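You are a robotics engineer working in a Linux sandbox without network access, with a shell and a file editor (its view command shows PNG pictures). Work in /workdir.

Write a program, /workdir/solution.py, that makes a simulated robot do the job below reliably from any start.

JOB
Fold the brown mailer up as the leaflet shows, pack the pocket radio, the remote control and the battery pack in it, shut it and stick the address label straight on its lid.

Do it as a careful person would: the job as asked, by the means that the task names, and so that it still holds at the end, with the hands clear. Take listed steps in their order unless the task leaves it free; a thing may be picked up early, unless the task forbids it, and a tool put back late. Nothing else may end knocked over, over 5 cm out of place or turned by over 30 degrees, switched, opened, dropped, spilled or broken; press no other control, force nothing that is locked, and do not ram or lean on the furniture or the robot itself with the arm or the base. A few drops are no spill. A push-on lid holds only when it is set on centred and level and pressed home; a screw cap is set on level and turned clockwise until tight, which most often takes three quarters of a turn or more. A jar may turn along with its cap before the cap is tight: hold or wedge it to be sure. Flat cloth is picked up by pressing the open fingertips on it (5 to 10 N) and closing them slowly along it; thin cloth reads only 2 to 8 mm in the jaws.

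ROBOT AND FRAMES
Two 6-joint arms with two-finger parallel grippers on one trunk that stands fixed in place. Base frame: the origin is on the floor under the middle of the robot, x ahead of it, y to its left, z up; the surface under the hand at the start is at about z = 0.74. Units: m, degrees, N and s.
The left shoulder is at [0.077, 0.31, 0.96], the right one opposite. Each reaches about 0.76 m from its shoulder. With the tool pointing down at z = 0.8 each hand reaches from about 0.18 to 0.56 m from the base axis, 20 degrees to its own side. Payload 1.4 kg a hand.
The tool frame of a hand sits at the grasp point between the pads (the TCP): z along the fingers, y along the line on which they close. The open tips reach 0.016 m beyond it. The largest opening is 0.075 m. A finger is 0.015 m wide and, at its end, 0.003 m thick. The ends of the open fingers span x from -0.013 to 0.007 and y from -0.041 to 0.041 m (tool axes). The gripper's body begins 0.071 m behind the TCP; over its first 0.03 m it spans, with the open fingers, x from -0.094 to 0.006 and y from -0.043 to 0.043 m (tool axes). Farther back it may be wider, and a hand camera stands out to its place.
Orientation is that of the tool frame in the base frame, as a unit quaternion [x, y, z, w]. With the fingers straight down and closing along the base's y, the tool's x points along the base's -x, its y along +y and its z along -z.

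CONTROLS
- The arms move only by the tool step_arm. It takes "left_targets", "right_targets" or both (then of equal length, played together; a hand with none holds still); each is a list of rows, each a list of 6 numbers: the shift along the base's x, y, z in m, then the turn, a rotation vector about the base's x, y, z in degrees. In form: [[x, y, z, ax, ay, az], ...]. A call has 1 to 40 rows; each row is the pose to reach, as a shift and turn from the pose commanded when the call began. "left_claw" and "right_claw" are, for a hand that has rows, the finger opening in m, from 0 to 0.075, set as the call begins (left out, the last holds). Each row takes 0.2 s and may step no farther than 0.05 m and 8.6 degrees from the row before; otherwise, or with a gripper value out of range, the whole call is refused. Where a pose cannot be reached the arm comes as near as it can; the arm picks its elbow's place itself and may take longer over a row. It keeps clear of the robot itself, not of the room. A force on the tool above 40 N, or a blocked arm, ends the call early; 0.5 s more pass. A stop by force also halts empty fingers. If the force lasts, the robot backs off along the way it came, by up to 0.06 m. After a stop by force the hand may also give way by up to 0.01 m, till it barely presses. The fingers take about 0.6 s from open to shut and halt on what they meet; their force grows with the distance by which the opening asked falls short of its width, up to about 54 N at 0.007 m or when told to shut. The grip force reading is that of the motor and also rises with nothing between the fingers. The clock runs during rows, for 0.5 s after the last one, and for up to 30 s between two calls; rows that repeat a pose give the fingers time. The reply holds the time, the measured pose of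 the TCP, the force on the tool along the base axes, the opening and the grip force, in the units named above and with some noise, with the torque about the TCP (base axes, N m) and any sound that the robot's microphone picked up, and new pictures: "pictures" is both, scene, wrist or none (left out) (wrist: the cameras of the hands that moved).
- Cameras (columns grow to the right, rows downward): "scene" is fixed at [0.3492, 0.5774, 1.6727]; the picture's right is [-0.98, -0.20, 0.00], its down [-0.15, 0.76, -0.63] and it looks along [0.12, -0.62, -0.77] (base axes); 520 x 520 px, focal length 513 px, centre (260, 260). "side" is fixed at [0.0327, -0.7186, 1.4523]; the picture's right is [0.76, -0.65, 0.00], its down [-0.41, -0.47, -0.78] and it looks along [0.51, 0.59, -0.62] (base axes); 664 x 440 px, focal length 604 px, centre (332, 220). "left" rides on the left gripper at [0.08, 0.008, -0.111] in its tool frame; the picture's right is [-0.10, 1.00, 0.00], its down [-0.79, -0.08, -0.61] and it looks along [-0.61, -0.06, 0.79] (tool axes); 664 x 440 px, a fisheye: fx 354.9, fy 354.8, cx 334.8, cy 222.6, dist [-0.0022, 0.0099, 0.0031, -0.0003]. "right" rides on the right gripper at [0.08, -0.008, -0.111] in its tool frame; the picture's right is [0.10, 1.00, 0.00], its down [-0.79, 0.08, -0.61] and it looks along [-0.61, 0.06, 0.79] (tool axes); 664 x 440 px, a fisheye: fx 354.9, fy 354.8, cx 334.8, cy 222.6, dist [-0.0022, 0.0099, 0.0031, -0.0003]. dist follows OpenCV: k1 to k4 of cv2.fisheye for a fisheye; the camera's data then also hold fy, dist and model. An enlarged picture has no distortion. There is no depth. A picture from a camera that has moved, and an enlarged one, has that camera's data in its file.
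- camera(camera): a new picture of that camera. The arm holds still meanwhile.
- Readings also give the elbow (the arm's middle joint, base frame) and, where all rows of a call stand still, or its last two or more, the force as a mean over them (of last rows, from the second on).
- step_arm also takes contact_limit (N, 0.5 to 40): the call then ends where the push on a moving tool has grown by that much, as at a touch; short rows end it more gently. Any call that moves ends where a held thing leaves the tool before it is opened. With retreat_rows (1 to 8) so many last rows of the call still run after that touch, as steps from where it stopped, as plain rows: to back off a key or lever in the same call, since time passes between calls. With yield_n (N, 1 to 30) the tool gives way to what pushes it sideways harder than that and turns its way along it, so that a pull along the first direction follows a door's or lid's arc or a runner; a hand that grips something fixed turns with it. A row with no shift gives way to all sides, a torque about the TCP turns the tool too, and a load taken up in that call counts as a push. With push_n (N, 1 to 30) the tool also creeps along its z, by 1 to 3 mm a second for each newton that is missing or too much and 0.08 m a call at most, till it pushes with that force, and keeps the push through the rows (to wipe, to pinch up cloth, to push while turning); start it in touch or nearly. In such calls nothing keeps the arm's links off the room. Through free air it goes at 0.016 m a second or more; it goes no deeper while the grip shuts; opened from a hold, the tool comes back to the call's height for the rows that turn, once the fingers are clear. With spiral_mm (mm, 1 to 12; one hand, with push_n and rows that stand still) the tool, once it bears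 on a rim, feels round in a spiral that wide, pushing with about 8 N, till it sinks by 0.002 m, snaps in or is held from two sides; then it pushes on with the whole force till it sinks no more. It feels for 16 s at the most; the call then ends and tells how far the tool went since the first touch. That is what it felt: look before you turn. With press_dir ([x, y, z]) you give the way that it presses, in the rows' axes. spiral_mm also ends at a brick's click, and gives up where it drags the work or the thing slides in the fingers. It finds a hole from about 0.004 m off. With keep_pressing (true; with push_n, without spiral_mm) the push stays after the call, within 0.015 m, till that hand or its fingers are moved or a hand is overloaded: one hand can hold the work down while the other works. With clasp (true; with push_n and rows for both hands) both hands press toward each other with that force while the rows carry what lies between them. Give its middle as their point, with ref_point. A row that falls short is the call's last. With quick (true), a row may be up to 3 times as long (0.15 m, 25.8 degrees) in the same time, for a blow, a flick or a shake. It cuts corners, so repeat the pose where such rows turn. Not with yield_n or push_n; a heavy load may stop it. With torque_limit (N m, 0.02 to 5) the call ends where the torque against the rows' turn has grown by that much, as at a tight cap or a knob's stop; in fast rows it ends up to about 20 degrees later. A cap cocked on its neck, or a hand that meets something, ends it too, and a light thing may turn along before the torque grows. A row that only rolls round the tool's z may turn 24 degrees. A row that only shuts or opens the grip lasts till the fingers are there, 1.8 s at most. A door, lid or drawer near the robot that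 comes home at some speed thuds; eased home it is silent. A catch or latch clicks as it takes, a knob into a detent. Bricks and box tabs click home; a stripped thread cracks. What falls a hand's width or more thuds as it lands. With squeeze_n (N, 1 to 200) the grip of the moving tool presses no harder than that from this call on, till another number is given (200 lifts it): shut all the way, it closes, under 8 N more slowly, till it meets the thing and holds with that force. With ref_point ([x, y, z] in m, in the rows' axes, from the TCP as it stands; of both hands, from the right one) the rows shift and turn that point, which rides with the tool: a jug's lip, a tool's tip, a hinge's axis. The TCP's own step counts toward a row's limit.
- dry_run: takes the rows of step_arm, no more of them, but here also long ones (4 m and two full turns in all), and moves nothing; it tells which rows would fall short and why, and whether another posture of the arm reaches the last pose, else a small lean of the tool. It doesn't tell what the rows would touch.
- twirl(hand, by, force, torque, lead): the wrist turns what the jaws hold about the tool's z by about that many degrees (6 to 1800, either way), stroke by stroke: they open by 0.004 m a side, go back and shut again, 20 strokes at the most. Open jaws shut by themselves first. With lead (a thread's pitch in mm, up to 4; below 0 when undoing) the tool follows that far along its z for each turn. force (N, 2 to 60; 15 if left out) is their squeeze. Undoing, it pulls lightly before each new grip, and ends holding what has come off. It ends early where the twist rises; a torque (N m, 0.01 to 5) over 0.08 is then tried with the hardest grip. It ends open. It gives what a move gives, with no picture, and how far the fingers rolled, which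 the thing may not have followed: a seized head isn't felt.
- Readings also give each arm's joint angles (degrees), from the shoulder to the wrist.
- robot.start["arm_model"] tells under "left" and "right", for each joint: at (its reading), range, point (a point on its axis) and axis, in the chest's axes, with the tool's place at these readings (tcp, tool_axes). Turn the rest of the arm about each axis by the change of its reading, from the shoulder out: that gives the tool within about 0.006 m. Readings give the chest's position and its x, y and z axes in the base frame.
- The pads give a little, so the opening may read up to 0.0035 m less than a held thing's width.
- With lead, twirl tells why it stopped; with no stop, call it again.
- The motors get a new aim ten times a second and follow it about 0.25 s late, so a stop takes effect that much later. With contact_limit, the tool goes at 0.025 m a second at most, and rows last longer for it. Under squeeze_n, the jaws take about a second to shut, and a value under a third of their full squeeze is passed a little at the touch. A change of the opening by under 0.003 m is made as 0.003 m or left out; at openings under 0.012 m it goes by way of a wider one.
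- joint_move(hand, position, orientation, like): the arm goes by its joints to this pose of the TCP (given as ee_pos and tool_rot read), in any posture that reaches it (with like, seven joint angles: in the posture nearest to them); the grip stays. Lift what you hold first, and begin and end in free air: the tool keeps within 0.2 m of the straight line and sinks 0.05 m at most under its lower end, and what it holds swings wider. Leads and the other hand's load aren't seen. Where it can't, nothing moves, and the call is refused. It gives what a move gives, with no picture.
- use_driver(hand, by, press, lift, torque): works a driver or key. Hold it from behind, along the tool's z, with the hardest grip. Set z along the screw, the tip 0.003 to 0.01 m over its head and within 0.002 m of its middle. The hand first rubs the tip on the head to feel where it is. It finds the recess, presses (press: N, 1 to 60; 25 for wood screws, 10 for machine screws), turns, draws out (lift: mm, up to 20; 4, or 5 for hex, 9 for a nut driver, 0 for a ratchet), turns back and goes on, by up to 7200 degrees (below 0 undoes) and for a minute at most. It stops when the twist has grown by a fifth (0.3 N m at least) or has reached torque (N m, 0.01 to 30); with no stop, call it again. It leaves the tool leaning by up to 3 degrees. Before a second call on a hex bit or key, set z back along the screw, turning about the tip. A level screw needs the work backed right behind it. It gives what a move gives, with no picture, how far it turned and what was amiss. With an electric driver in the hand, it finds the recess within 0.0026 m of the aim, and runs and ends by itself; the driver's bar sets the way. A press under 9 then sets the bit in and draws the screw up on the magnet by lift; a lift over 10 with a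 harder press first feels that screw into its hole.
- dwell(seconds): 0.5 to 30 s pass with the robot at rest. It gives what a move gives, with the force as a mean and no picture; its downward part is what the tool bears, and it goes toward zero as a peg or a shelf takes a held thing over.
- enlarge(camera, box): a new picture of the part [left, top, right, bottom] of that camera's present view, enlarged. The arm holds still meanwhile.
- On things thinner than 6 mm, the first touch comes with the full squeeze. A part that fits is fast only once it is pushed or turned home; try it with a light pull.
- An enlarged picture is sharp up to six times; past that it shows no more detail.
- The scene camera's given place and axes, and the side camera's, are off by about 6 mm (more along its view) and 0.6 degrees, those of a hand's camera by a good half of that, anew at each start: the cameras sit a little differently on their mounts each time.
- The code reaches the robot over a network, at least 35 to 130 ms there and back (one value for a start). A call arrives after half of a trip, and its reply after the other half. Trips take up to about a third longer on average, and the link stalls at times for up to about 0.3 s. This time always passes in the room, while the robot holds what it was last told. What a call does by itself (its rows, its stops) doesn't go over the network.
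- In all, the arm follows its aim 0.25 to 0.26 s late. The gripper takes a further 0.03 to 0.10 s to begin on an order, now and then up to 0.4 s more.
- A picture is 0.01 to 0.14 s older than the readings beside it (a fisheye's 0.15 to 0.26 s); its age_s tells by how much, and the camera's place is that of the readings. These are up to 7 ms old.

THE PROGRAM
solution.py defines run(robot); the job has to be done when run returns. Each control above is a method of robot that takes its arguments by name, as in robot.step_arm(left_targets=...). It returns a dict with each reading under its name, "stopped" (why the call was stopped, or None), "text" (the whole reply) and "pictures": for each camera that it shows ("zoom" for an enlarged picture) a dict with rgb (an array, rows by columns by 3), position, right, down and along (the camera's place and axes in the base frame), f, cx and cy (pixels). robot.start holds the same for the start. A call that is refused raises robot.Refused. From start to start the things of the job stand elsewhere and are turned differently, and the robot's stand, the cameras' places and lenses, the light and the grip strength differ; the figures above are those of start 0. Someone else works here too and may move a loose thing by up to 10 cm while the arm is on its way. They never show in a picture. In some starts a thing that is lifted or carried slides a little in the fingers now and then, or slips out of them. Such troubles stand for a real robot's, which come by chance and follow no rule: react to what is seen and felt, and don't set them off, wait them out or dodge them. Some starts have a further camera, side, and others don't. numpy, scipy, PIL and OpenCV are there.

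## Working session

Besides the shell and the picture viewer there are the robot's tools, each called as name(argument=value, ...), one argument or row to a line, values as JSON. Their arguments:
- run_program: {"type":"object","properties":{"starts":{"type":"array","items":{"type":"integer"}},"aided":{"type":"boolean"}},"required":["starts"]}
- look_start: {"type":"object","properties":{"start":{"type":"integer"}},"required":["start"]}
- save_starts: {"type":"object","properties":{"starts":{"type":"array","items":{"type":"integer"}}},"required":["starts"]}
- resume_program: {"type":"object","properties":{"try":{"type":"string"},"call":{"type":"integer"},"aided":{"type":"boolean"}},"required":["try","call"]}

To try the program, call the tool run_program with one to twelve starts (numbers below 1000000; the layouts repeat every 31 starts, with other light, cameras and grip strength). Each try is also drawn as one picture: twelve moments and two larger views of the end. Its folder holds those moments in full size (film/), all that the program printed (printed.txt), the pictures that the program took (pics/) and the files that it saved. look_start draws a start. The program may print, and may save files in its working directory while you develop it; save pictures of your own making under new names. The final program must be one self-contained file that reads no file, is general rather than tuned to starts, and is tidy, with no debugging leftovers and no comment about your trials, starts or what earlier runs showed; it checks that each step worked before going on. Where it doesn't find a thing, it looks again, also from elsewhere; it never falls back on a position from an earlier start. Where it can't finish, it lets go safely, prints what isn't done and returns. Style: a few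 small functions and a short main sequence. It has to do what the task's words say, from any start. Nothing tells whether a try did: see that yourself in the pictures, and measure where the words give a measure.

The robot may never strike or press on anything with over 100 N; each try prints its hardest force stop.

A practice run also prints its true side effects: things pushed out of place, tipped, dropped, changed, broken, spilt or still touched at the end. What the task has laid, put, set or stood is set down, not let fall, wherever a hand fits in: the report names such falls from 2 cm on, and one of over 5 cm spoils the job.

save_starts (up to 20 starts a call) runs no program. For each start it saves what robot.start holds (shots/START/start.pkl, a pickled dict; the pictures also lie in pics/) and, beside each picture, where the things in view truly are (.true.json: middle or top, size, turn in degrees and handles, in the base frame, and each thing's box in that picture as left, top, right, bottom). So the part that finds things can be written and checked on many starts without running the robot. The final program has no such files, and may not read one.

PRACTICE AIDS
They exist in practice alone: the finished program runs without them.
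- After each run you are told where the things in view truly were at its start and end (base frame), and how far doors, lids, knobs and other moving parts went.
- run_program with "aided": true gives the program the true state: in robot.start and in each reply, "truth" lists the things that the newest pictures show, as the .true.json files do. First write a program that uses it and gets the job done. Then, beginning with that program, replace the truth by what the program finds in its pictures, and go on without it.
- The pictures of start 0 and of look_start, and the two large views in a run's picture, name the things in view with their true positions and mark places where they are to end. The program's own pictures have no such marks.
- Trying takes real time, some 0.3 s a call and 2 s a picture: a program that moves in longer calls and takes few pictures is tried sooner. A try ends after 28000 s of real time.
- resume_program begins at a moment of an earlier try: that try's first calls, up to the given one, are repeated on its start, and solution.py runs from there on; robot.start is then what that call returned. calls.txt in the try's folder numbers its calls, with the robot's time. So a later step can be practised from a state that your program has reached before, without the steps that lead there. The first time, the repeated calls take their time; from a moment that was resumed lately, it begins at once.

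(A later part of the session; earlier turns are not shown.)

```bash
cd /workdir; cat exp/lib1.py; cat mk; cat dry.py
```

```text
import numpy as np, cv2, pickle, time
from scipy.spatial.transform import Rotation as Rot, Slerp
np.set_printoptions(precision=4,suppress=True,linewidth=160)
HANDS=('left','right')
def rv(v): return Rot.from_rotvec(np.array(v,float),degrees=True).as_matrix()
def unit(v): v=np.array(v,float); return v/np.linalg.norm(v)
DOWN=np.diag([-1.,1,-1])
def frame(z,y):
    z=unit(z); y=unit(np.array(y,float)-z*np.dot(y,z)); return np.c_[np.cross(y,z),y,z]

LAG=np.array([.25,.65,.45,.4,.35,.3]); SAG=np.array([0,.9,0,2.6,0,0])
def torques(q):
    s=lambda a:np.sin(np.radians(a)); pit=q[1]+q[2]+q[3]
    t4=s(pit)*(.07+.1*s(q[4])); t3=t4+s(q[1]+q[2]-13.76)*.45
    return np.array([0,t3+s(q[1])*.75,t3,t4,0,0])
KP=np.array([80,80,80,20,12,10.])
TIP=np.array([0,0,.016])
class Bot:
    def __init__(s,robot,cal):
        s.r=robot; s.last=dict(robot.start); s.cal=cal; s.log=[]; s.n=0; s.states=[]
        s.cmd={h:s.read(h) for h in HANDS}; s.lag={h:np.zeros(6) for h in HANDS}
        s.aim={h:(*s.pose(h),np.zeros(6)) for h in HANDS}
    def read(s,h): return np.array(s.last[h+'_ee_pos']),Rot.from_quat(s.last[h+'_tool_rot']).as_matrix()
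    def pose(s,h):
        q=ik(h,*s.read(h)); p,R=fk(h,q+s.cal[h][:6]+SAG*torques(q)); return p+R@TIP+s.cal[h][6:9]/1e3,R
    def joints(s,h,p,R):
        q=ik(h,p-R@TIP-s.cal[h][6:9]/1e3,R)-s.cal[h][:6]; return q-SAG*torques(q)
    def rows(s,h,way,step,turn):
        p,R,F=s.aim[h]; out=[]
        for q,Q,G in way:
            w=Rot.from_matrix(Q@R.T).as_rotvec(degrees=True)
            n=int(max(1,np.ceil(max(np.linalg.norm(q-p)/step,np.linalg.norm(w)/turn,np.linalg.norm(G-F)/4)-1e-6)))
            out+=[(p+(q-p)*k/n,rv(w*k/n)@R,F+(G-F)*k/n) for k in range(1,n+1)]
            p,R,F=q,Q,G
        return out
    def go(s,left=None,right=None,step=.03,turn=6,hold=0,**kw):
        P={h:s.rows(h,w,step,turn) for h,w in (('left',left),('right',right)) if w is not None}
        n=max(len(v) for v in P.values())+hold; C={}
        for h in P:
            P[h]+= [P[h][-1]]*(n-len(P[h])); C[h]=[]; q0=s.joints(h,*s.aim[h][:2])
            for w in P[h]:
                q=s.joints(h,*w[:2])
                if not (np.all(q>LIM[:,0]+1) and np.all(q<LIM[:,1]-1)): raise RuntimeError(f'reach {h} {np.round(s.M.T@(w[0]-s.c)*1e3)} {q}')
                s.lag[h]=np.clip(s.lag[h]+3*(q-q0),-LAG,LAG); q0=q
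                dq=np.degrees(jac(h,q).T@np.r_[w[2][:3],w[2][3:]+np.cross(w[1]@TIP,w[2][:3])]/KP) if w[2].any() else 0
                C[h].append(fk(h,q+s.lag[h]+dq))
        for a in range(0,n,40):
            k=dict(kw)
            if a+40<n: k.pop('pictures',None)
            for h in P:
                p,R=s.cmd[h]
                k[h+'_targets']=[[*map(float,q-p),*map(float,Rot.from_matrix(Q@R.T).as_rotvec(degrees=True))] for q,Q in C[h][a:a+40]]
                s.cmd[h]=C[h][a:a+40][-1]; s.aim[h]=P[h][a:a+40][-1]
            r=s.r.step_arm(**k); s.last.update(r); s.n+=1; s.log.append((dict(s.cmd),{k:v for k,v in r.items() if k!='pictures'}))
            s.states.append((r['time_s'],pickle.dumps((s.cmd,s.lag,s.aim,s.c,s.M,{k:v for k,v in s.last.items() if k!='pictures'})))); pickle.dump(s.states,open('state.pkl','wb'))
            for k in r:
                if 'reach' in k or 'micro' in k or 'sound' in k or 'hear' in k or 'click' in k: print('  !',k,r[k])
            if r['stopped']:
                print('STOP',r['stopped'])
                for h in P: s.cmd[h]=s.read(h); s.aim[h]=(*s.pose(h),np.zeros(6))
                break
        return r
    def show(s,h,tag=''):
        p,R=s.pose(h); c,C,_=s.aim[h]
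        print(tag,h[0],'tip',np.round(s.M.T@(p-s.c)*1e3,1),'err',np.round(s.M.T@(p-c)*1e3,1),'F',np.round(s.M.T@s.last[h+'_ft_force'],0),'op',s.last[h+'_opening'])
    def P(s,x,y,z): return s.c+s.M@[x,y,z]/1e3
    def W(s,pos,z=(0,0,-1),y=(-1,0,0),f=(0,0,0),F=(0,0,0),T=(0,0,0)): R=s.M@frame(z,y); return s.P(*pos)-R@f/1e3,R,np.r_[s.M@F,s.M@T+np.cross(R@f/1e3,s.M@F)]
    def look(s,tag='',cam='side',at=(0,30,30),half=.16):
        r=zoom(s,cam,s.P(*at),half); o=''
        for t in r.get('truth',[]):
            if 'now' in t: o+=' %s=%.0f'%(''.join(w[:1] if w in('left','right') else w[:2] for w in t['name'].split()[2:]),t['now']) if abs(t['now'])>.6 else ''
            elif t['name']=='brown mailer': o+=' M%s/%.0f/%.0f'%(np.round(s.M.T@(t['centre']-s.c)*1e3).astype(int),t['yaw'],t['tilt'])
        print(tag,'>',o); return r
    def locate(s,cam='side'):
        A=[];B=[]
        K={'':(0,0),'front wall':(0,-54),'back wall':(0,54),'right outer wall':(98.3,0),'left outer wall':(-98.3,0)}
        for c in ('side','scene'):
            for t in zoom(s,c,s.P(0,0,0),.16).get('truth',[]):
                n=t['name'][13:]
                if t['name'].startswith('brown mailer') and n in K: A.append(K[n]); B.append((t.get('pivot') or t['centre'])[:2])
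        if len(set(A))<2: print('locate failed'); return
        A=np.array(A)@[1,1j]/1e3; B=np.array(B)@[1,1j]; a=np.angle(((B-B.mean())*np.conj(A-A.mean())).sum()); c=B.mean()-np.exp(1j*a)*A.mean()
        s.c=np.array([c.real,c.imag,.74]); s.M=rv([0,0,np.degrees(a)])
def start14(robot):
    b=Bot(robot,{'left':np.array([-.06,-1.3,.9,-1.5,-.45,.46,-.7,.8,0]),'right':np.array([-.27,-.95,.3,1.35,.36,2.7,6.3,.3,0])})
    b.c=np.array([.376,-.081,.74]); b.M=rv([0,0,-82.5])
    if robot.start['time_s']>0:
        S=[x for x in pickle.load(open('/workdir/runs/%s_start14/state.pkl'%FROM,'rb')) if x[0]<=robot.start['time_s']+1e-3]
        b.cmd,b.lag,b.aim,b.c,b.M,b.last=pickle.loads(S[-1][1]); b.states=S
    b.cams=pickle.load(open('/workdir/shots/14/start.pkl','rb'))['pictures']
    return b
def project(cam,P):
    d=np.asarray(P,float)-cam['position']; x,y,z=d@cam['right'],d@cam['down'],d@cam['along']
    if 'dist' in cam:
        r=np.hypot(x,y)+1e-12; t=np.arctan2(r,z); k=cam['dist']; t=t*(1+k[0]*t**2+k[1]*t**4+k[2]*t**6+k[3]*t**8)
        return np.stack([cam['f']*t*x/r+cam['cx'],cam['fy']*t*y/r+cam['cy']],-1)
    return np.stack([cam['f']*x/z+cam['cx'],cam['f']*y/z+cam['cy']],-1)
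def zoom(b,name,P,half):
    cam=b.cams[name]; u=project(cam,P); H,W=cam['rgb'].shape[:2]
    w=half*cam['f']/np.dot(np.array(P)-cam['position'],cam['along']); hw=w*W/H
    box=[int(max(0,u[0]-hw)),int(max(0,u[1]-w)),int(min(W,u[0]+hw)),int(min(H,u[1]+w))]
    return b.r.enlarge(camera=name,box=box)
LIM=np.array([[-148,173],[-88,118],[2,175],[-88,88],[2,178],[-118,118.]])
def ik(h,p,R):
    """joint angles (6) for a tool pose; nan where out of reach"""
    sg=1 if h=='right' else -1
    W=np.array(p)+R@[-.0444,0,-.1662]-[.06,-sg*.3,.96]
    az=np.arctan2(W[1],W[0]); e=np.array([np.cos(az),np.sin(az),0]); n=np.array([-e[1],e[0],0]); z=R[:,2]
    pitch=np.arctan2(z@e,z[2])%(2*np.pi); d=np.array([np.sin(pitch),np.cos(pitch)])
    a,c=np.array([W@e-.02,W[2]])-.0739*d
    L=np.hypot(a,c); k=(L*L-.264**2-.2522**2)/(2*.264*.2522)
    if abs(k)>1: return np.full(6,np.nan)
    el=np.arccos(k); q2=np.arctan2(a,c)-np.arctan2(.2522*np.sin(el),.264+.2522*k)
    q2,q3=np.degrees(q2),np.degrees(el)+13.76
    a5=-np.cos(pitch)*e+np.sin(pitch)*np.array([0,0,1.]); y0=np.cross(a5,z)
    return np.array([sg*np.degrees(az),q2,q3,np.degrees(pitch)-q2-q3,90+-sg*np.degrees(np.arcsin(z@n)),sg*np.degrees(np.arctan2(-R[:,1]@np.cross(z,y0),R[:,1]@y0))*-1])
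def margin(h,p,R):
    q=ik(h,p,R)
    return -99 if np.isnan(q[0]) else min(np.min(q-LIM[:,0]),np.min(LIM[:,1]-q),q[2]-20)
def fk(h,q):
    sg=1 if h=='right' else -1
    R=rv([0,0,sg*q[0]]); p=np.array([.06,-sg*.3,.96])+R@[.02,0,0]
    for a,L in ((q[1],.264),(q[2]-13.76,.2522),(q[3]+13.76,.0739)):
        R=R@rv([0,a,0]); p=p+R[:,2]*L
    R=R@rv([sg*(q[4]-90),0,0])@rv([0,0,sg*q[5]])
    return p+R@[.0444,0,.1662],R

def sd(a): return np.sin(np.radians(a))
def cd(a): return np.cos(np.radians(a))
def jac(h,q):
    p,R=fk(h,q); J=np.zeros((6,6))
    for j in range(6):
        a,A=fk(h,q+np.eye(6)[j]*.01); J[:3,j]=(a-p)/np.radians(.01); J[3:,j]=Rot.from_matrix(A@R.T).as_rotvec()/np.radians(.01)
    return J

def tilt(a,toward):
    """tool axis leaning a degrees from straight down toward a bearing in the box frame (0: +X, 90: +Y)"""
    return (sd(a)*cd(toward),sd(a)*sd(toward),-cd(a))
#!/bin/bash
cd /workdir; cat exp/lib1.py exp/s1.py exp/s2.py exp/$1.py > solution.py; python3 dry.py $2 2>&1 | tail -4 | cut -c1-250
"""offline dry run of solution.py with an ideal arm (reach / row-size check)"""
import sys,pickle,runpy,io,contextlib,numpy as np,os
from scipy.spatial.transform import Rotation as Rot
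class R:
    Refused=RuntimeError
    def __init__(s,n):
        s.start=pickle.load(open(f'/workdir/shots/{n}/start.pkl','rb')); s.st={k:v for k,v in s.start.items() if k!='pictures'}; s.n=0
    def step_arm(s,**k):
        s.n+=1
        for h in('left','right'):
            if h+'_targets' in k:
                T=np.array([[0]*6]+k[h+'_targets']); d=np.linalg.norm(np.diff(T[:,:3],axis=0),axis=1).max()
                r=Rot.from_rotvec(T[:,3:],degrees=True); a=np.degrees((r[1:]*r[:-1].inv()).magnitude()).max()
                assert d<=.05 and a<=8.6,(d,a)
                s.st[h+'_ee_pos']=np.array(s.st[h+'_ee_pos'])+T[-1,:3]; s.st[h+'_tool_rot']=(r[-1]*Rot.from_quat(s.st[h+'_tool_rot'])).as_quat()
        return dict(s.st,pictures=s.start['pictures'])
    def __getattr__(s,n):
        def f(**k): s.n+=1; return dict(s.st,pictures=dict(s.start['pictures'],zoom=s.start['pictures']['side']))
        return f
os.makedirs('/tmp/dry',exist_ok=True); os.chdir('/tmp/dry')
r=R(14)
if len(sys.argv)>1:
    import re
    F=re.findall(r"FROM='(\d+)'",open('/workdir/solution.py').read())[-1]
    t=[float(l.split()[1]) for l in open(f'/workdir/runs/{F}_start14/calls.txt') if l.split()[0]==sys.argv[1]][0]+.06
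    S=[x for x in pickle.load(open(f'/workdir/runs/{F}_start14/state.pkl','rb')) if x[0]<=t]
    r.st.update(pickle.loads(S[-1][1])[5]); r.st.pop('truth',0); r.start.update(r.st); r.start['time_s']=t
with contextlib.redirect_stdout(io.StringIO()): runpy.run_path('/workdir/solution.py')['run'](r)
print('dry ok',r.n,'calls')
```

```bash
cd /workdir; cat exp/s1.py exp/s2.py
```

```text
def drag(b,c,yaw):
    W=b.W; HL=dict(z=tilt(20,50)); HR=dict(z=tilt(20,130))
    b.go(left=[W((-120,0,120),**HL)],right=[W((120,0,120),**HR)],left_claw=0,right_claw=0)
    b.go(left=[W((-120,0,15),**HL)],right=[W((120,0,15),**HR)])
    b.go(left=[W((-120,0,2),**HL),W((-120,0,2),F=(0,0,-6),**HL)],right=[W((120,0,2),**HR),W((120,0,2),F=(0,0,-6),**HR)],step=.005)
    b.c=np.array([*c,.74]); b.M=rv([0,0,yaw])
    b.go(left=[W((-120,0,2),F=(0,0,-6),**HL)],right=[W((120,0,2),F=(0,0,-6),**HR)],step=.006,hold=1); b.show('left'); b.show('right')
    b.go(left=[W((-120,0,2),**HL),W((-120,0,100),**HL)],right=[W((120,0,2),**HR),W((120,0,100),**HR)])
    b.locate()
def press(b,h,pos,N=20,**H):
    x,y,z=pos
    b.go(**{h:[b.W((x,y,110),**H),b.W((x,y,z+12),**H)],h+'_claw':0})
    b.go(**{h:[b.W(pos,**H),b.W(pos,F=(0,0,-N),**H)]},step=.005)
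def ori(roll,pitch,y):
    """box-frame axes: start straight down with closing axis y, pitch about y's line, then lean along it"""
    R=frame((0,0,-1),y); R=R@rv([roll,0,0])@rv([0,pitch,0]); return dict(z=R[:,2],y=R[:,1])
def peek(b,h,tag='',box=(230,150,430,300),f=(0,0,0)):
    r=b.r.enlarge(camera=h,box=list(box)); o=''
    for t in r.get('truth',[]):
        if 'now' in t and abs(t['now'])>.6: o+=' %s=%.0f'%(''.join(w[:1] if w in('left','right') else w[:2] for w in t['name'].split()[2:]),t['now'])
    p,R=b.pose(h); print(tag,'tip',np.round(b.M.T@((p-b.c)*1e3+R@f),1),'rot',np.round(Rot.from_matrix(b.M.T@R@b.aim[h][1].T@b.M).as_rotvec(degrees=True),1),'F',np.round(b.M.T@b.last[h+'_ft_force']),o)

def tip(b,h,f=(0,0,0)):
    p,R=b.pose(h); return b.M.T@((p-b.c)*1e3+R@f)
def angles(b,cam,box=(130,50,530,350)):
    r=b.r.enlarge(camera=cam,box=list(box))
    return ' '.join('%s=%.0f'%(''.join(w[:1] if w in('left','right') else w[:2] for w in t['name'].split()[2:]),t['now']) for t in r.get('truth',[]) if 'now' in t and abs(t['now'])>.6)
def hold(b,h,xy,N=12,**H):
    x,y=xy
    b.go(**{h:[b.W((x,y,110),**H),b.W((x,y,18),**H)],h+'_claw':0})
    b.go(**{h:[b.W((x,y,1),**H)]},step=.005); z=tip(b,h)[2]
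    b.go(**{h:[b.W((x,y,z),F=(0,0,-N),**H)]}); print('hold',np.round(tip(b,h),1),np.round(b.M.T@b.last[h+'_ft_force']))
def pinch_roll(b,h,hinge,out,L,pitch,sy,N=20,sq=14,top=36,gap=3,share=.5,see=True):
    W=b.W; out=np.array([*out,0.]); ax=np.cross(out,[0,0,1]); f=np.array([0,-sy*37.5,0])
    def H(t,f=f): R=rv(ax*t)@frame((0,0,-1),out*sy)@rv([0,pitch,0]); return dict(z=R[:,2],y=R[:,1],f=f)
    p=np.array([*hinge,0.])+out*(L+gap-75); up=np.array([0,0,1.]); T=-ax*N*share*.075
    b.go(**{h:[W(p+up*50,**H(-2)),W(p+up*16,**H(-2))],h+'_claw':.075})
    b.go(**{h:[W(p+up*2,**H(-2))]},step=.005); z=tip(b,h,f)[2]; p=p+up*z
    b.go(**{h:[W(p,F=(0,0,-N),T=T,**H(-2))]}); o=[round(tip(b,h,f)[2],1),round(tip(b,h,-f)[2],1)]
    r=b.go(**{h:[W(p,F=(0,0,-N),T=T,**H(-2,f*.95))]*2,h+'_claw':(L-14)/1e3},squeeze_n=sq,hold=3); op=r[h+'_opening']*1e3; g=f*op/75; o+=[op]
    p=tip(b,h,g); t0=-2
    for t in sorted({10,top}):
        r=b.go(**{h:[W(p,F=(0,0,-N),T=ax*0,**H(t0,g))]*(t0<0)+[W(p,F=(0,0,-N),T=ax*.2,**H(u,g)) for u in np.linspace(t0,t,int(abs(t-t0)/2)+1)]},step=.004); t0=t
        ok=r[h+'_opening']*1e3>L-10; o+=[t,r[h+'_opening']*1e3,angles(b,h,(180,120,480,330)) if see else '']
        if not ok: break
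    b.go(**{h:[W(p,**H(t,g))],h+'_claw':.075},hold=2)
    b.go(**{h:[W(p+up*25+out*10,**H(t,g)),W(p+up*60+out*10,**H(t/3,g))]}); print((pitch,N,sq,share),*o); return ok
def regrip(b,h,hinge,out,pitch,sy,th,top,N=18,sq=12):
    """wall rests at th; inner finger on the base, roll again"""
    W=b.W; out=np.array([*out,0.]); ax=np.cross(out,[0,0,1]); f=np.array([0,-sy*37.5,0]); up=np.array([0,0,1.])
    def H(t,f=f): R=rv(ax*t)@frame((0,0,-1),out*sy)@rv([0,pitch,0]); return dict(z=R[:,2],y=R[:,1],f=f)
    p=np.array([*hinge,0.])-out*(75-67.5*cd(th)-7)
    b.go(**{h:[W(p+up*70,**H(2)),W(p+up*16,**H(2))],h+'_claw':.075})
    b.go(**{h:[W(p+up*2,**H(2))]},step=.005); p=p+up*tip(b,h,f)[2]
    b.go(**{h:[W(p,F=(0,0,-N),**H(2))]})
    r=b.go(**{h:[W(p,F=(0,0,-N),**H(2,f*.9))]*2,h+'_claw':.05},squeeze_n=sq,hold=3); op=r[h+'_opening']*1e3; g=f*op/75; print('regrip',op,angles(b,h))
    p=tip(b,h,g)
    r=b.go(**{h:[W(p,F=(0,0,-N),T=ax*.25,**H(u,g)) for u in np.linspace(2,top,int(top/3)+1)]},step=.006); print('  ',r[h+'_opening'],angles(b,h))
    b.go(**{h:[W(p,**H(top,g))],h+'_claw':.075},hold=2)
    b.go(**{h:[W(p+up*30+out*5,**H(top/2,g)),W(p+up*70,**H(0,g))]}); print('  rest',angles(b,h))
def rise(b,h,hinge,out,L,pitch,sy,th,end=84,u=6,sq=25,N=4):
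    """wall rests at th: outer pad on its edge, close while following the arc"""
    W=b.W; out=np.array([*out,0.]); ax=np.cross(out,[0,0,1]); up=np.array([0,0,1.]); c=np.array([*hinge,1.3])
    R=rv(-ax*u)@frame((0,0,-1),out*sy)@rv([0,pitch,0]); back=rv(-ax*u)@up; inw=rv(-ax*u)@-out
    low=2+6*abs(sd(pitch)); ov=L*sd(th)+1.3-low
    w=lambda t:max(3,ov/np.tan(np.radians(t+u))+3)
    P=lambda t,g,w_:W(c+L*(out*cd(t)+up*sd(t))-back*ov+inw*(w_/2-g),z=R[:,2],y=R[:,1],F=(0,0,-N*(t>th)))
    w0=min(75,w(th)+12); p,Q,F=P(th,5,w0)
    b.go(**{h:[(p+[0,0,.06],Q,F),(p+[0,0,.015],Q,F)],h+'_claw':w0/1e3}); b.go(**{h:[(p,Q,F)]},step=.005); print('rise',round(ov),round(w0),np.round(tip(b,h,(0,sy*w0/2,0))),angles(b,h))
    r=b.go(**{h:[P(th,0,w(th))],h+'_claw':0},squeeze_n=sq,hold=3); print('  ',r[h+'_opening'],np.round(tip(b,h)),angles(b,h))
    for T in np.array_split(np.arange(th+4,end+1,4),4):
        r=b.go(**{h:[P(t,0,w(t)) for t in T]},step=.006); print('  ',T[-1],r[h+'_opening'],np.round(tip(b,h)),np.round(b.M.T@r[h+'_ft_force']),angles(b,h))
    return R
def overbend(b,h,hinge,out,pitch,sy,th,top,r=18,u=10,N=6):
    W=b.W; out=np.array([*out,0.]); ax=np.cross(out,[0,0,1]); up=np.array([0,0,1.]); c=np.array([*hinge,1.3])
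    def P(t,r=r,F=0,T=0,d=0): R=rv(ax*(t-90))@frame((0,0,-1),out*sy)@rv([0,pitch,0]); return W(c+r*(out*cd(t)+up*sd(t))+out*d,z=R[:,2],y=R[:,1],F=(0,0,-F),T=ax*T)
    t0=90-u; d=67.5*sd(t0-th)/2
    b.go(**{h:[P(t0,75,d=d),P(t0,d=d)],h+'_claw':.07},step=.015)
    r_=b.go(**{h:[P(t0,d=d/2),P(t0),P(t0,F=N)],h+'_claw':0},squeeze_n=60,hold=3); print('over',r_[h+'_opening'],np.round(tip(b,h)),angles(b,h))
    r_=b.go(**{h:[P(t,F=N,T=.3) for t in np.linspace(t0,top,12)]}); print('  ',r_[h+'_opening'],np.round(tip(b,h)),angles(b,h))
    b.go(**{h:[P(t) for t in np.linspace(top,top-36,7)]}); b.go(**{h:[P(top-36)],h+'_claw':.04},hold=2); b.go(**{h:[P(top-36,90)]},step=.015); print('  rest',angles(b,h))
UP=np.array([0,0,1.])
class Wall:
    def __init__(s,b,h,hinge,out,L,pitch,sy,K=.41):
        s.b,s.h,s.L,s.pitch,s.sy,s.K=b,h,L,pitch,sy,K; s.out=np.array([*out,0.]); s.ax=np.cross(s.out,UP); s.c=np.array([*hinge,1.3]); s.o='left' if h=='right' else 'right'
    def d(s,t): return s.out*cd(t)+UP*sd(t)
    def n(s,t): return s.out*sd(t)-UP*cd(t)
    def M(s,t): return s.K*np.radians(.42*t+9.3)
    def H(s,rho,pitch=None): R=rv(s.ax*rho)@frame((0,0,-1),s.out*s.sy)@rv([0,s.pitch if pitch is None else pitch,0]); return dict(z=R[:,2],y=R[:,1])
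    def rise(s,th,u=15,end=75):
        b,h,L,c,d,n=s.b,s.h,s.L,s.c,s.d,s.n; W=b.W
        ov=(L*sd(th)+1.3-6-6*abs(sd(s.pitch)))/cd(u); w=lambda t:max(3,ov/np.tan(np.radians(t+u))+3)
        P=lambda t,g,w_:W(c+L*d(t)-d(90-u)*ov-n(90-u)*(w_/2-g),F=(0,0,-3*(t>th)),**s.H(-u))
        w0=min(75,w(th)+18); p,Q,F=P(th,9,w0); bk=b.M@d(90-u)
        b.go(**{h:[(p+bk*.025+[0,0,.03],Q,F),(p+bk*.02,Q,F)],h+'_claw':w0/1e3}); b.go(**{h:[(p,Q,F)]},step=.005)
        r=b.go(**{h:[P(th,0,w(th))],h+'_claw':0},squeeze_n=25,hold=3)
        r=b.go(**{h:[P(t,0,w(t)) for t in np.arange(th+4,50,4)]},step=.006); print('rise',r[h+'_opening'],np.round(tip(b,h)),angles(b,h))
        r=b.go(**{h:[P(t,0,w(t)) for t in np.arange(52,end+1,4)],h+'_claw':0},squeeze_n=200,step=.006,hold=2); print('  ',r[h+'_opening'],np.round(tip(b,h)),angles(b,h))
        s.r=min(L-8,(tip(b,h)[2]-1.3)/sd(end))
    def push(s,t0,top=170,rr=52,pitch=None,w=34,k0=1):
        b,h,L,c,d,n,o=s.b,s.h,s.L,s.c,s.d,s.n,s.o; W=b.W; f=(0,s.sy*w/2,0)
        push=lambda t:-n(t)*s.M(t)/(rr/1e3)
        O=lambda t,rho,k=1:W(c+rr*d(t)+n(t)*(1.3+max(0,(L-rr)*sd(90+rho-t))),f=f,F=push(t)*k,**s.H(rho,pitch))
        p,Q,F=b.aim[o]; A=lambda t,k=1:(p,Q,F+np.r_[b.M@(-push(t)*k*[1,1,0]*.6),0,0,0])
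        r=b.go(**{h:[O(t0,0)],o:[A(t0)],h+'_claw':w/1e3},hold=1); print('open',np.round(tip(b,h,f)),angles(b,h))
        for T in (np.arange(t0+5,121,6),np.arange(122,top+1,6)):
            r=b.go(**{h:[O(t,0) for t in T],o:[A(t) for t in T]},hold=1); print(T[-1],np.round(tip(b,h,f)),np.round(tip(b,o)),np.round(r[h+'_ft_force']),angles(b,h))
        T=np.linspace(top,76,16); k=lambda t:max(0,(t-88)/(top-88))
        r=b.go(**{h:[O(t,0,k(t)) for t in T],o:[A(t,k(t)) for t in T]})
        b.go(**{h:[W(c+rr*d(76)+UP*50,f=f,**s.H(0,pitch))]}); print('rest',angles(b,h))
def unhold(b,h,dz=.06):
    p,Q,F=b.aim[h]; b.go(**{h:[(p,Q,F*0),(p+[0,0,dz],Q,F*0)]})
def grab_front(b,h,X=45,th=81,to=88,r=32,pitch=-35,N=6):
    s=-1 if h=='left' else 1; w=Wall(b,h,(s*X,-54),(0,-1),67.5,pitch,s); W=b.W
    P=lambda t,r,F=0:W(w.c+r*w.d(t),F=(0,0,-F),**w.H(t-90))
    b.go(**{h:[P(th,105),P(th,r)],h+'_claw':.035},step=.02); b.go(**{h:[P(th,r)],h+'_claw':0},squeeze_n=200,hold=3)
    r_=b.go(**{h:[P(to,r,N)]},hold=1); print('grab',r_[h+'_opening'],np.round(tip(b,h)),angles(b,h)); return w
def front_ear(b,h,th,e0,gaps,z=34,pitch=-35):
    s=-1 if h=='left' else 1; w=Wall(b,h,(s*95,-54),(0,-1),67.5,pitch,s); W=b.W; H=w.H(th-90); X=np.array([s,0,0.]); I=-w.n(th)
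    def P(x,y,op,z=z): return W(w.c+w.d(th)*z+X*x+I*y,f=(0,-s*op/2,0),**H)
    arc=lambda e:(30*cd(e)+13*sd(e),30*sd(e)-9*cd(e))
    b.go(**{h:[P(*arc(e0-30),60,100),P(*arc(e0-30),60)],h+'_claw':.06})
    b.go(**{h:[P(*arc(e),60) for e in np.arange(e0-15,121,15)]+[P(-16,30,60)]},step=.012); print('ear',np.round(tip(b,h)),angles(b,h))
    for g in gaps:
        r=b.go(**{h:[P(-16,g-2,g)],h+'_claw':g/1e3},hold=3,squeeze_n=25); print(' ',g,r[h+'_opening'],angles(b,h))
        b.go(**{h:[P(-16,30,60),P(16,34,60)],h+'_claw':.06},step=.012,hold=1); print('  rest',angles(b,h))
        if g!=gaps[-1]: b.go(**{h:[P(-16,30,60)]},step=.012)
    b.go(**{h:[P(16,34,60,100)]})
def ear_push(b,h,sy,th,e0,e1,z=34,pitch=-35,rr=30):
    s=-1 if h=='left' else 1; w=Wall(b,h,(s*95,sy*54),(0,sy),67.5,pitch,-s*sy); W=b.W; H=w.H(th-90); X=np.array([s,0,0.]); I=-w.n(th)
    arc=lambda e:(rr*cd(e)+13*sd(e),rr*sd(e)-9*cd(e))
    P=lambda e,z=z,F=0:W(w.c+w.d(th)*z+X*arc(e)[0]+I*arc(e)[1],F=F*(I*cd(e)-X*sd(e)),**H)
    b.go(**{h:[P(e0-30,100),P(e0-30)],h+'_claw':0})
    b.go(**{h:[P(e,F=2) for e in np.linspace(e0-15,e1,12)]},step=.012,hold=1); print('ear',np.round(tip(b,h)),angles(b,h))
    b.go(**{h:[P(e) for e in np.linspace(e1,65,6)]+[P(60,100)]},step=.012); print('  rest',angles(b,h))
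def side_wall(b,h,pitch=-20,Y=0,rr=43,lift=50,sq=8):
    s=-1 if h=='left' else 1; o='left' if h=='right' else 'right'; W=b.W
    def H(lean): R=rv([0,s*lean,0])@frame((0,0,-1),(-1,0,0))@rv([0,pitch,0]); return dict(z=R[:,2],y=R[:,1])
    def P(x,z,lean,w=0,F=(0,0)): return W((s*x,Y,z),f=(0,s*w/2,0),F=(s*F[0],0,F[1]),**H(lean))
    d=lambda t:np.array([cd(t),sd(t)]); n=lambda t:np.array([sd(t),-cd(t)])
    pt=lambda a,be:np.array([98.3,1.3])+68*d(a)+6.8*d(a+be/2)+rr*d(a+be)+n(a+be)*2
    p,Q,F=b.aim[o]; b.go(**{o:[(p+[0,0,lift/1e3],Q,F*0)],h:[P(275,110,20),P(265,40,40)],h+'_claw':0})
    b.go(**{h:[P(245,14,40),P(218,14,40)]},step=.015); print('under',np.round(tip(b,h)),angles(b,h))
    b.go(**{o:[(p,Q,F*0),(p,Q,F)],h:[P(*pt(10,0),40),P(*pt(20,4),40)]},step=.01); print('hook',np.round(tip(b,h)),angles(b,h))
    b.go(**{h:[P(*pt(a,be),40-a/6,F=-1.5*n(a+be)) for a,be in ((30,8),(40,12),(50,17),(60,22),(70,28),(80,35),(88,45))]},step=.015); print('up',np.round(tip(b,h)),angles(b,h))
    b.go(**{h:[P(*pt(88,45),25,70,F=-1.5*n(133))],h+'_claw':.07},step=.012,hold=1)
    b.go(**{h:[P(*pt(90,be),25,70,F=-2*n(80+be)) for be in (55,65,75,85,95,105)]},step=.012); print('over',np.round(tip(b,h,(0,s*35,0))),angles(b,h))
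    for B in ((110,120,130),(140,150,160),(170,180,180)):
        way=[]
        for be in B:
            x,z=pt(90,be); lean=min(25,.35*(180-be)); way.append(P(x,z,lean,(99.6-x)/cd(lean),F=(0,-3)))
        r=b.go(**{h:way,h+'_claw':0},squeeze_n=sq,step=.006,hold=2); print(B[-1],r[h+'_opening'],np.round(tip(b,h)),angles(b,h))
    r=b.go(**{h:way[-1:],h+'_claw':0},squeeze_n=40,hold=4); print('sq',r[h+'_opening'],np.round(tip(b,h)),angles(b,h))
    b.go(**{h:[P(95,pt(90,180)[1],0)],h+'_claw':.04},hold=2); b.go(**{h:[P(95,110,0)]}); print('rest',angles(b,h))
def allang(b,tag=''):
    D={}
    for c in ('side','scene'):
        for t in zoom(b,c,b.P(0,40,40),.2).get('truth',[]):
            if 'now' in t and abs(t['now'])>1.5: D[''.join(w[:1] if w in('left','right') else w[:2] for w in t['name'].split()[2:])]=round(t['now'])
            elif t['name']=='brown mailer': D['M']=(*map(int,np.round(b.M.T@(t['centre']-b.c)*1e3)),t['yaw'],t['tilt'])
    print(tag,' '.join(f'{k}={v}' for k,v in D.items()))
```

```bash
cd /workdir; for e in e6 e9 e10 e11 e12 e13; do echo "#### $e"; cat exp/$e.py; done; cat exp/model.py
```

```text
#### e6
FROM='026'
def run(robot):
    b=start14(robot); W=b.W; b.locate(); h='right'; print(b.c)
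    w=Wall(b,h,(65,-54),(0,-1),67.5,-20,1); w.rise(17); b.locate(); print(b.c)
    hold(b,'left',(-55,32),18,z=tilt(42,0),y=(0,1,0))
    w.push(80,pitch=-35); unhold(b,'left'); b.locate(); print(b.c,b.M[:2,0])
#### e9
FROM='036'
def run(robot):
    b=start14(robot); W=b.W; b.locate(); h='right'; o='left'; s=1; rr=43; sq=8
    def H(lean): R=rv([0,s*lean,0])@frame((0,0,-1),(-1,0,0))@rv([0,-20,0]); return dict(z=R[:,2],y=R[:,1])
    def P(x,z,lean,w=0,F=(0,0)): return W((s*x,0,z),f=(0,s*w/2,0),F=(s*F[0],0,F[1]),**H(lean))
    d=lambda t:np.array([cd(t),sd(t)]); n=lambda t:np.array([sd(t),-cd(t)])
    pt=lambda a,be:np.array([98.3,1.3])+68*d(a)+6.8*d(a+be/2)+rr*d(a+be)+n(a+be)*2
    b.go(**{h:[P(*pt(a,be),40-a/6,F=-1.5*n(a+be)) for a,be in ((80,30),(88,45))]},step=.015); print('up',np.round(tip(b,h)),angles(b,h))
    b.go(**{h:[P(*pt(88,45),25,70,F=-1.5*n(133))],h+'_claw':.07},step=.012,hold=1); print('open',angles(b,h))
    b.go(**{h:[P(*pt(90,be),25,70,F=-2*n(80+be)) for be in (55,65,75,85,95,105)]},step=.012); print('over',np.round(tip(b,h,(0,s*35,0))),angles(b,h))
    for B in ((110,120,130),(140,150,160),(170,180,180)):
        way=[]
        for be in B:
            x,z=pt(90,be); lean=min(25,.35*(180-be)); way.append(P(x,z,lean,(99.6-x)/cd(lean),F=(0,-3)))
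        r=b.go(**{h:way,h+'_claw':0},squeeze_n=sq,step=.006,hold=2); print(B[-1],r[h+'_opening'],np.round(tip(b,h)),angles(b,h))
    r=b.go(**{h:way[-1:],h+'_claw':0},squeeze_n=40,hold=4); print('sq',r[h+'_opening'],np.round(tip(b,h)),angles(b,h))
    b.go(**{h:[P(95,pt(90,180)[1],0)],h+'_claw':.04},hold=2); b.go(**{h:[P(95,110,0)]}); print('rest',angles(b,h)); b.look(cam='side',at=(90,0,30),half=.1)
#### e10
FROM='039'
def ang(b,cam):
    r=b.r.enlarge(camera=cam,box=[130,50,530,350]); D={t['name'][13:]:t['now'] for t in r.get('truth',[]) if 'now' in t}
    A=[D.get(k) for k in ('right outer wall','right wall top','right inner wall','right front ear','front wall')]
    if None in A[:3]: return A
    o,t,i=np.cumsum(A[:3]); return A,round(98.3+68*cd(o)+6.8*cd(t)+69.3*cd(i),1),round(1.3+68*sd(o)+6.8*sd(t)+69.3*sd(i),1)
def run(robot):
    b=start14(robot); W=b.W; h='right'; o='left'; s=1
    def H(p): R=frame((0,0,-1),(-1,0,0))@rv([0,p,0]); return dict(z=R[:,2],y=R[:,1])
    def go(tag,**k):
        r=b.go(**k); print(tag,r[h+'_opening'],r[h+'_gripper_force'],np.round(tip(b,h)),np.round(r[h+'_ft_force']),*ang(b,h)); return r
    r=go('loose',right=[W((94,22,26),**H(-40))],right_claw=.016,hold=3); print([k for k in r])
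    w=Wall(b,o,(-45,-54),(0,-1),67.5,-35,-1); b.go(left=[b.aim[o]],left_claw=0,squeeze_n=200,hold=3)
    go('front',left=[W(w.c+30*w.d(93),F=(0,0,-8),**w.H(3))],hold=3)
    for w in (.0115,.0105,.0095,.0085):
        go(w,right=[W((95,22,25),**H(-40))],right_claw=.018,hold=2)
        go(w,right=[W((95,22,25),**H(-40))],right_claw=w,squeeze_n=200,hold=4)
        go(' p',right=[W((95,22,19),F=(0,0,-20),**H(-40))],hold=2)
    go(w,right=[W((95,22,25),**H(-40))],right_claw=.018,hold=2)
    go('sq3',right=[W((95,22,25),**H(-40))],right_claw=0,squeeze_n=3,hold=8)
    r=go(' p',right=[W((95,22,19),F=(0,0,-22),**H(-40))],hold=2); print(r['text'][-300:])
#### e11
FROM='026'
def allang(b,tag=''):
    D={}
    for c in ('side','scene'):
        for t in zoom(b,c,b.P(0,40,40),.2).get('truth',[]):
            if 'now' in t and abs(t['now'])>1.5: D[''.join(w[:1] if w in('left','right') else w[:2] for w in t['name'].split()[2:])]=round(t['now'])
            elif t['name']=='brown mailer': D['M']=(*map(int,np.round(b.M.T@(t['centre']-b.c)*1e3)),t['yaw'],t['tilt'])
    print(tag,' '.join(f'{k}={v}' for k,v in D.items()))
def run(robot):
    b=start14(robot); W=b.W; b.locate(); h='right'; o='left'; X=60
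    w=Wall(b,h,(X,-54),(0,-1),67.5,-20,1); w.rise(17); b.locate()
    r0=w.r
    b.go(right=[W(w.c+r0*w.d(t),F=(0,0,-5),T=w.ax*.25,**w.H(t-90+4)) for t in (80,85,90)],hold=15); allang(b,'held')
    b.go(right=[W(w.c+r0*w.d(t),**w.H(-15)) for t in (80,70,60,50)]); p,Q,F=b.aim[h]
    b.go(right=[(p,Q,F)],right_claw=.05,hold=1); b.go(right=[(p+[0,0,.04],Q,F)]); b.locate(); allang(b,'rest')
    w.pitch=-30; w.rise(44); b.locate(); allang(b)
    if b.last['right_opening']<.001: return
    t=tip(b,h); X=t[0]; r=min(45,t[2]/sd(75))
    def P(be,Fd=0,Fy=0):
        al=75+.29*be; hp=np.array([X,54-108*cd(be),1.3+108*sd(be)]); F=np.array([0,Fy,-Fd])
        return W(hp+r*w.d(al),F=F,T=np.cross(-r*w.d(al)/1e3,F),**w.H(al-90))
    b.go(right=[P(10),P(20)],step=.01)
    b.M=rv([0,0,-103]); b.c=np.array([.37,-.1,.74])-b.M[:,1]*.054; b.go(right=[P(20)],step=.01,hold=1); allang(b,'drag')
    hold(b,o,(-50,130),16,z=tilt(42,0),y=(0,1,0))
    Fd=lambda be:np.interp(be,[20,75,125,145],[0,12,12,10]); Fy=lambda be:np.interp(be,[20,45,75,90,120,145],[2,7,6,4,0,-1])
    b.go(right=[P(be,Fd(be),Fy(be)) for be in range(25,91,5)],hold=1); print(np.round(tip(b,h))); allang(b,'90')
    p,Q,F=b.aim[o]; b.go(left=[(p,Q,F*0),(p+[0,0,.04],Q,F*0),(b.P(-190,130,190),Q,F*0)])
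    b.go(right=[P(be,Fd(be),Fy(be)) for be in range(95,121,5)],hold=1); print(np.round(tip(b,h))); allang(b,'120')
    b.go(right=[P(be,Fd(be),Fy(be)) for be in range(125,146,5)],hold=10); print(np.round(tip(b,h)),b.last['right_ft_force']); allang(b,'145')
    b.go(right=[P(be,Fd(be)*(be-80)/65) for be in range(140,79,-5)]+[P(be) for be in range(75,-1,-5)],hold=1); allang(b,'back')
#### e12
FROM='044'
def run(robot):
    b=start14(robot); W=b.W; b.locate(); h='right'; o='left'; X=60
    w=Wall(b,h,(X,-54),(0,-1),67.5,-30,1)
    t=tip(b,h); X=t[0]; r=t[2]/sd(75); ex=0; Y=54
    al=lambda be:np.interp(be,[0,10,50,90,145],[82,86,102,106,114])
    def P(be,k=1,dn=None):
        hp=np.array([X,Y,1.3])+106*w.d(be); Ft=np.interp(be,[0,50,90,145],[1,3,5.5,6.5])+ex; Fa=np.interp(be,[5,20,50,145],[0,6,9,9])
        F=k*(-Fa*w.d(be)-Ft*w.n(be)) if dn is None else np.array([0,0,-dn*k])
        return W(hp+r*w.d(al(be)),F=F,T=np.cross(-r*w.d(al(be))/1e3,F),**w.H(al(be)-90))
    def beta():
        p,R=b.pose(h); z=b.M.T@R[:,2]; a=np.degrees(np.arctan2(-z[2],z[1])); q=tip(b,h)-r*w.d(a)-[0,Y,1.3]
        return np.degrees(np.arctan2(q[2],-q[1])),np.hypot(q[1],q[2]),a
    b.go(right=[P(6,0)],step=.01)
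    b.M=rv([0,0,-99]); b.c=np.array([.36,-.07,.74])-b.M[:,1]*.054; b.go(right=[P(6,0)],step=.01,hold=1)
    hold(b,o,(-50,155),18,z=tilt(42,8),y=(0,1,0)); y0=tip(b,o)[1]; t0=6
    for be in (20,35,50,65,80,95,105,112,116):
        b.go(right=[P(x) for x in np.linspace(t0,be,4)[1:]]); t0=be; Y=54+tip(b,o)[1]-y0; m,rad,a=beta(); ex=np.clip(ex+.4*(be-m),-4,8); print(be,round(m),round(rad),round(a),round(Y),round(ex,1),end='; ')
        if be in (80,116): allang(b,be); print(b.last['right_ft_force'])
    b.go(right=[P(116,dn=16)],hold=1); print(np.round(beta())); allang(b,'down'); print(b.last['right_ft_force'])
    p,Q,F=b.aim[o]; b.go(left=[(p,Q,F*0),(p+[0,0,.02],Q,F*0),W((-170,160,120),z=tilt(45,15),y=(0,1,0)),W((-260,130,150),z=tilt(45,50),y=(0,1,0)),W((-300,60,180),z=tilt(30,70),y=(0,1,0))])
    allang(b,'left')
    b.go(right=[P(be,dn=16) for be in (120,125,130,135)],hold=1); print(np.round(beta())); allang(b,'135')
    b.go(right=[P(be,dn=14) for be in (140,145)],hold=10); print(np.round(beta()),b.last['right_ft_force']); allang(b,'145')
    b.go(right=[P(be,(be-80)/65,10) for be in range(140,79,-5)]); b.c+=[.06,0,0]; b.go(right=[P(be,0) for be in range(75,-1,-5)],hold=1); allang(b,'back')
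#### e13
FROM='048'
def run(robot):
    b=start14(robot); W=b.W; h='right'; o='left'; X=61; r=25; Y=59
    w=Wall(b,h,(X,-54),(0,-1),67.5,-30,1)
    al=lambda be:np.interp(be,[0,10,50,90,145],[82,86,102,106,114])
    def P(be,dn=0):
        hp=np.array([X,Y,1.3])+106*w.d(be); F=np.array([0,0,-dn])
        return W(hp+r*w.d(al(be)),F=F,T=np.cross(-r*w.d(al(be))/1e3,F),**w.H(al(be)-90))
    b.go(right=[P(146,20)],hold=18); allang(b,'146')
    b.go(right=[P(be,(be-80)/6.5) for be in range(140,79,-5)]); b.c+=[.05,0,0]; b.M=rv([0,0,-104]); b.go(right=[P(be) for be in range(75,-1,-5)],hold=1); allang(b,'back'); b.locate(); print(b.c)
    X=tip(b,h)[0]; w=Wall(b,h,(X,-54),(0,-1),67.5,-30,1)
    def Q(t,k=1):
        F=np.array([0,0,-10.])*k; return W(w.c+r*w.d(t),F=F,T=w.ax*w.M(t)*k+np.cross(-r*w.d(t)/1e3,F),**w.H(t-90))
    b.go(right=[Q(t) for t in range(85,131,5)],hold=1); allang(b,130)
    b.go(right=[Q(t) for t in (135,140,144)],hold=22); allang(b,144); print(b.last['right_opening'],np.round(tip(b,h)))
    b.go(right=[Q(t,(t-75)/70) for t in range(140,74,-5)]); b.go(right=[Q(75,0)],right_claw=.04,hold=1); b.go(right=[W(w.c+110*w.d(75),**w.H(-15))]); allang(b,'rest'); b.locate(); print(b.c,b.M[:2,0])
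def _mirror(P): return [(-x,y) for x,y in P[::-1]]
_ear=[(95,57),(142,57.5),(145,60),(145,104),(120,119),(95,120)]
_right={
 'fear':('front',(95,0),(0,-1),[(x,-y) for x,y in _ear[::-1]]),
 'bear':('back',(95,0),(0,-1),_ear),
 'outer':('base',(98.3,0),(0,-1),[(98.3,-55),(166.3,-55),(166.3,55),(98.3,55)]),
 'top':('outer',(166.3,0),(0,-1),[(166.3,-51.5),(173.1,-51.5),(173.1,51.5),(166.3,51.5)]),
 'inner':('top',(173.1,0),(0,-1),[(173.1,-51.5),(240,-48.5),(240,48.5),(173.1,51.5)]),
 'wing':('lid',(87.3,0),(0,-1),[(87.3,125),(104,128.5),(120,138),(135,151.5),(147,168),(147,199),(87.3,219.5)])}
PANELS={
 'base':(None,(0,0),(1,0),[(-98.3,-54),(98.3,-54),(98.3,54),(-98.3,54)]),
 'front':('base',(0,-54),(-1,0),[(-95,-121.5),(-10,-121.5),(-7,-114.5),(0,-111.5),(7,-114.5),(10,-121.5),(95,-121.5),(95,-54),(-95,-54)]),
 'back':('base',(0,54),(1,0),[(-95,54),(95,54),(95,122.2),(-95,122.2)]),
 'lid':('back',(0,122.2),(1,0),[(-87.3,122.2),(87.3,122.2),(87.3,227.4),(-87.3,227.4)]),
 'flap':('lid',(0,227.4),(1,0),[(-83,227.4),(83,227.4),(83,271),(80.5,280),(74,286.5),(65,289),(-65,289),(-74,286.5),(-80.5,280),(-83,271)])}
for _n,(_p,(_x,_y),(_a,_b),_P) in _right.items():
    PANELS[_n+'R']=(_p if _p in PANELS else _p+'R',(_x,_y),(_a,_b),_P)
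    PANELS[_n+'L']=(_p if _p in PANELS else _p+'L',(-_x,_y),(_a,-_b),_mirror(_P))
def panel_frames(ang):
    F={}
    for n,(par,pt,ax,_) in PANELS.items():
        R=rv(np.array([*ax,0])*ang.get(n,0)); c=np.array([*pt,0])/1000
        P,t=F[par] if par else (np.eye(3),np.zeros(3))
        F[n]=(P@R,t+P@(c-R@c))
    return F
def flat_outline(step=5):
    pts=[];nrm=[]
    polys=[np.array(v[3],np.float32) for v in PANELS.values()]
    for P in polys:
        for a,b in zip(P,np.roll(P,-1,0)):
            L=np.linalg.norm(b-a); t=(b-a)/L; n=np.array([t[1],-t[0]]); k=max(1,int(L/step))
            for i in range(k):
                p=a+(b-a)*(i+.5)/k
                if all(cv2.pointPolygonTest(Q,tuple(map(float,p+n*d)),False)<0 for Q in polys for d in (2,7)): pts.append([*p,1.3]); nrm.append([*n,0])
    return np.array(pts)/1000,np.array(nrm)
def brownness(rgb):
    f=cv2.GaussianBlur(rgb.astype(np.float32),(0,0),1.)
    return (f[...,0]-f[...,2])/(f.sum(-1)+30),f.mean(-1)
def sample(im,u):
    return cv2.remap(im,(u[...,0]-.5).astype(np.float32),(u[...,1]-.5).astype(np.float32),cv2.INTER_LINEAR,borderMode=cv2.BORDER_REPLICATE)
def fit_flat(cam,M,c,sig=(.08,.08,.08,.02,.02,.02),ranges=(40,25,15,8,5,3,3),piv=None):
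    from scipy.optimize import least_squares
    P,N=flat_outline(); B,V=brownness(cam['rgb']); H,W=B.shape
    P=P@M.T+c; N=N@M.T; piv=c if piv is None else piv
    mv=lambda x,Q:(Q-piv)@Rot.from_rotvec(x[:3]).as_matrix().T+piv+x[3:]
    x=np.zeros(6)
    for k in ranges:
        u=project(cam,mv(x,P)); n=project(cam,mv(x,P+N*.001))-u
        t=project(cam,mv(x,P+np.cross(N,M[:,2])*.001))-u; t/=np.linalg.norm(t,axis=1)[:,None]
        n-=t*(n*t).sum(1)[:,None]; n/=np.linalg.norm(n,axis=1)[:,None]
        s=np.arange(-k-3,k+3.1,.5); U=u[:,None]+s[None,:,None]*n[:,None]
        b=sample(B,U); v=sample(V,U)
        g=b[:,:-12]-b[:,12:]; g2=b[:,4:-8]-b[:,8:-4]
        dark=np.minimum(v[:,:-12],v[:,12:])<.45*np.median(v)
        sc=np.where(dark|(g<.04),0,g+g2); j=np.argmax(sc*(1-.3*np.abs(s[6:-6])/k),1); d=s[6:-6][j]
        e=u+d[:,None]*n
        ok=(sc[np.arange(len(j)),j]>.06)&(e[:,0]>3)&(e[:,0]<W-3)&(e[:,1]>3)&(e[:,1]<H-3)
        f=lambda x:np.r_[((project(cam,mv(x,P[ok]))-e[ok])*n[ok]).sum(1),x/sig*.5]
        x=least_squares(f,x,loss='cauchy',f_scale=max(.7,k/5),x_scale=sig).x
    res=f(x)[:-6]
    return x,mv(x,P),ok,res
```

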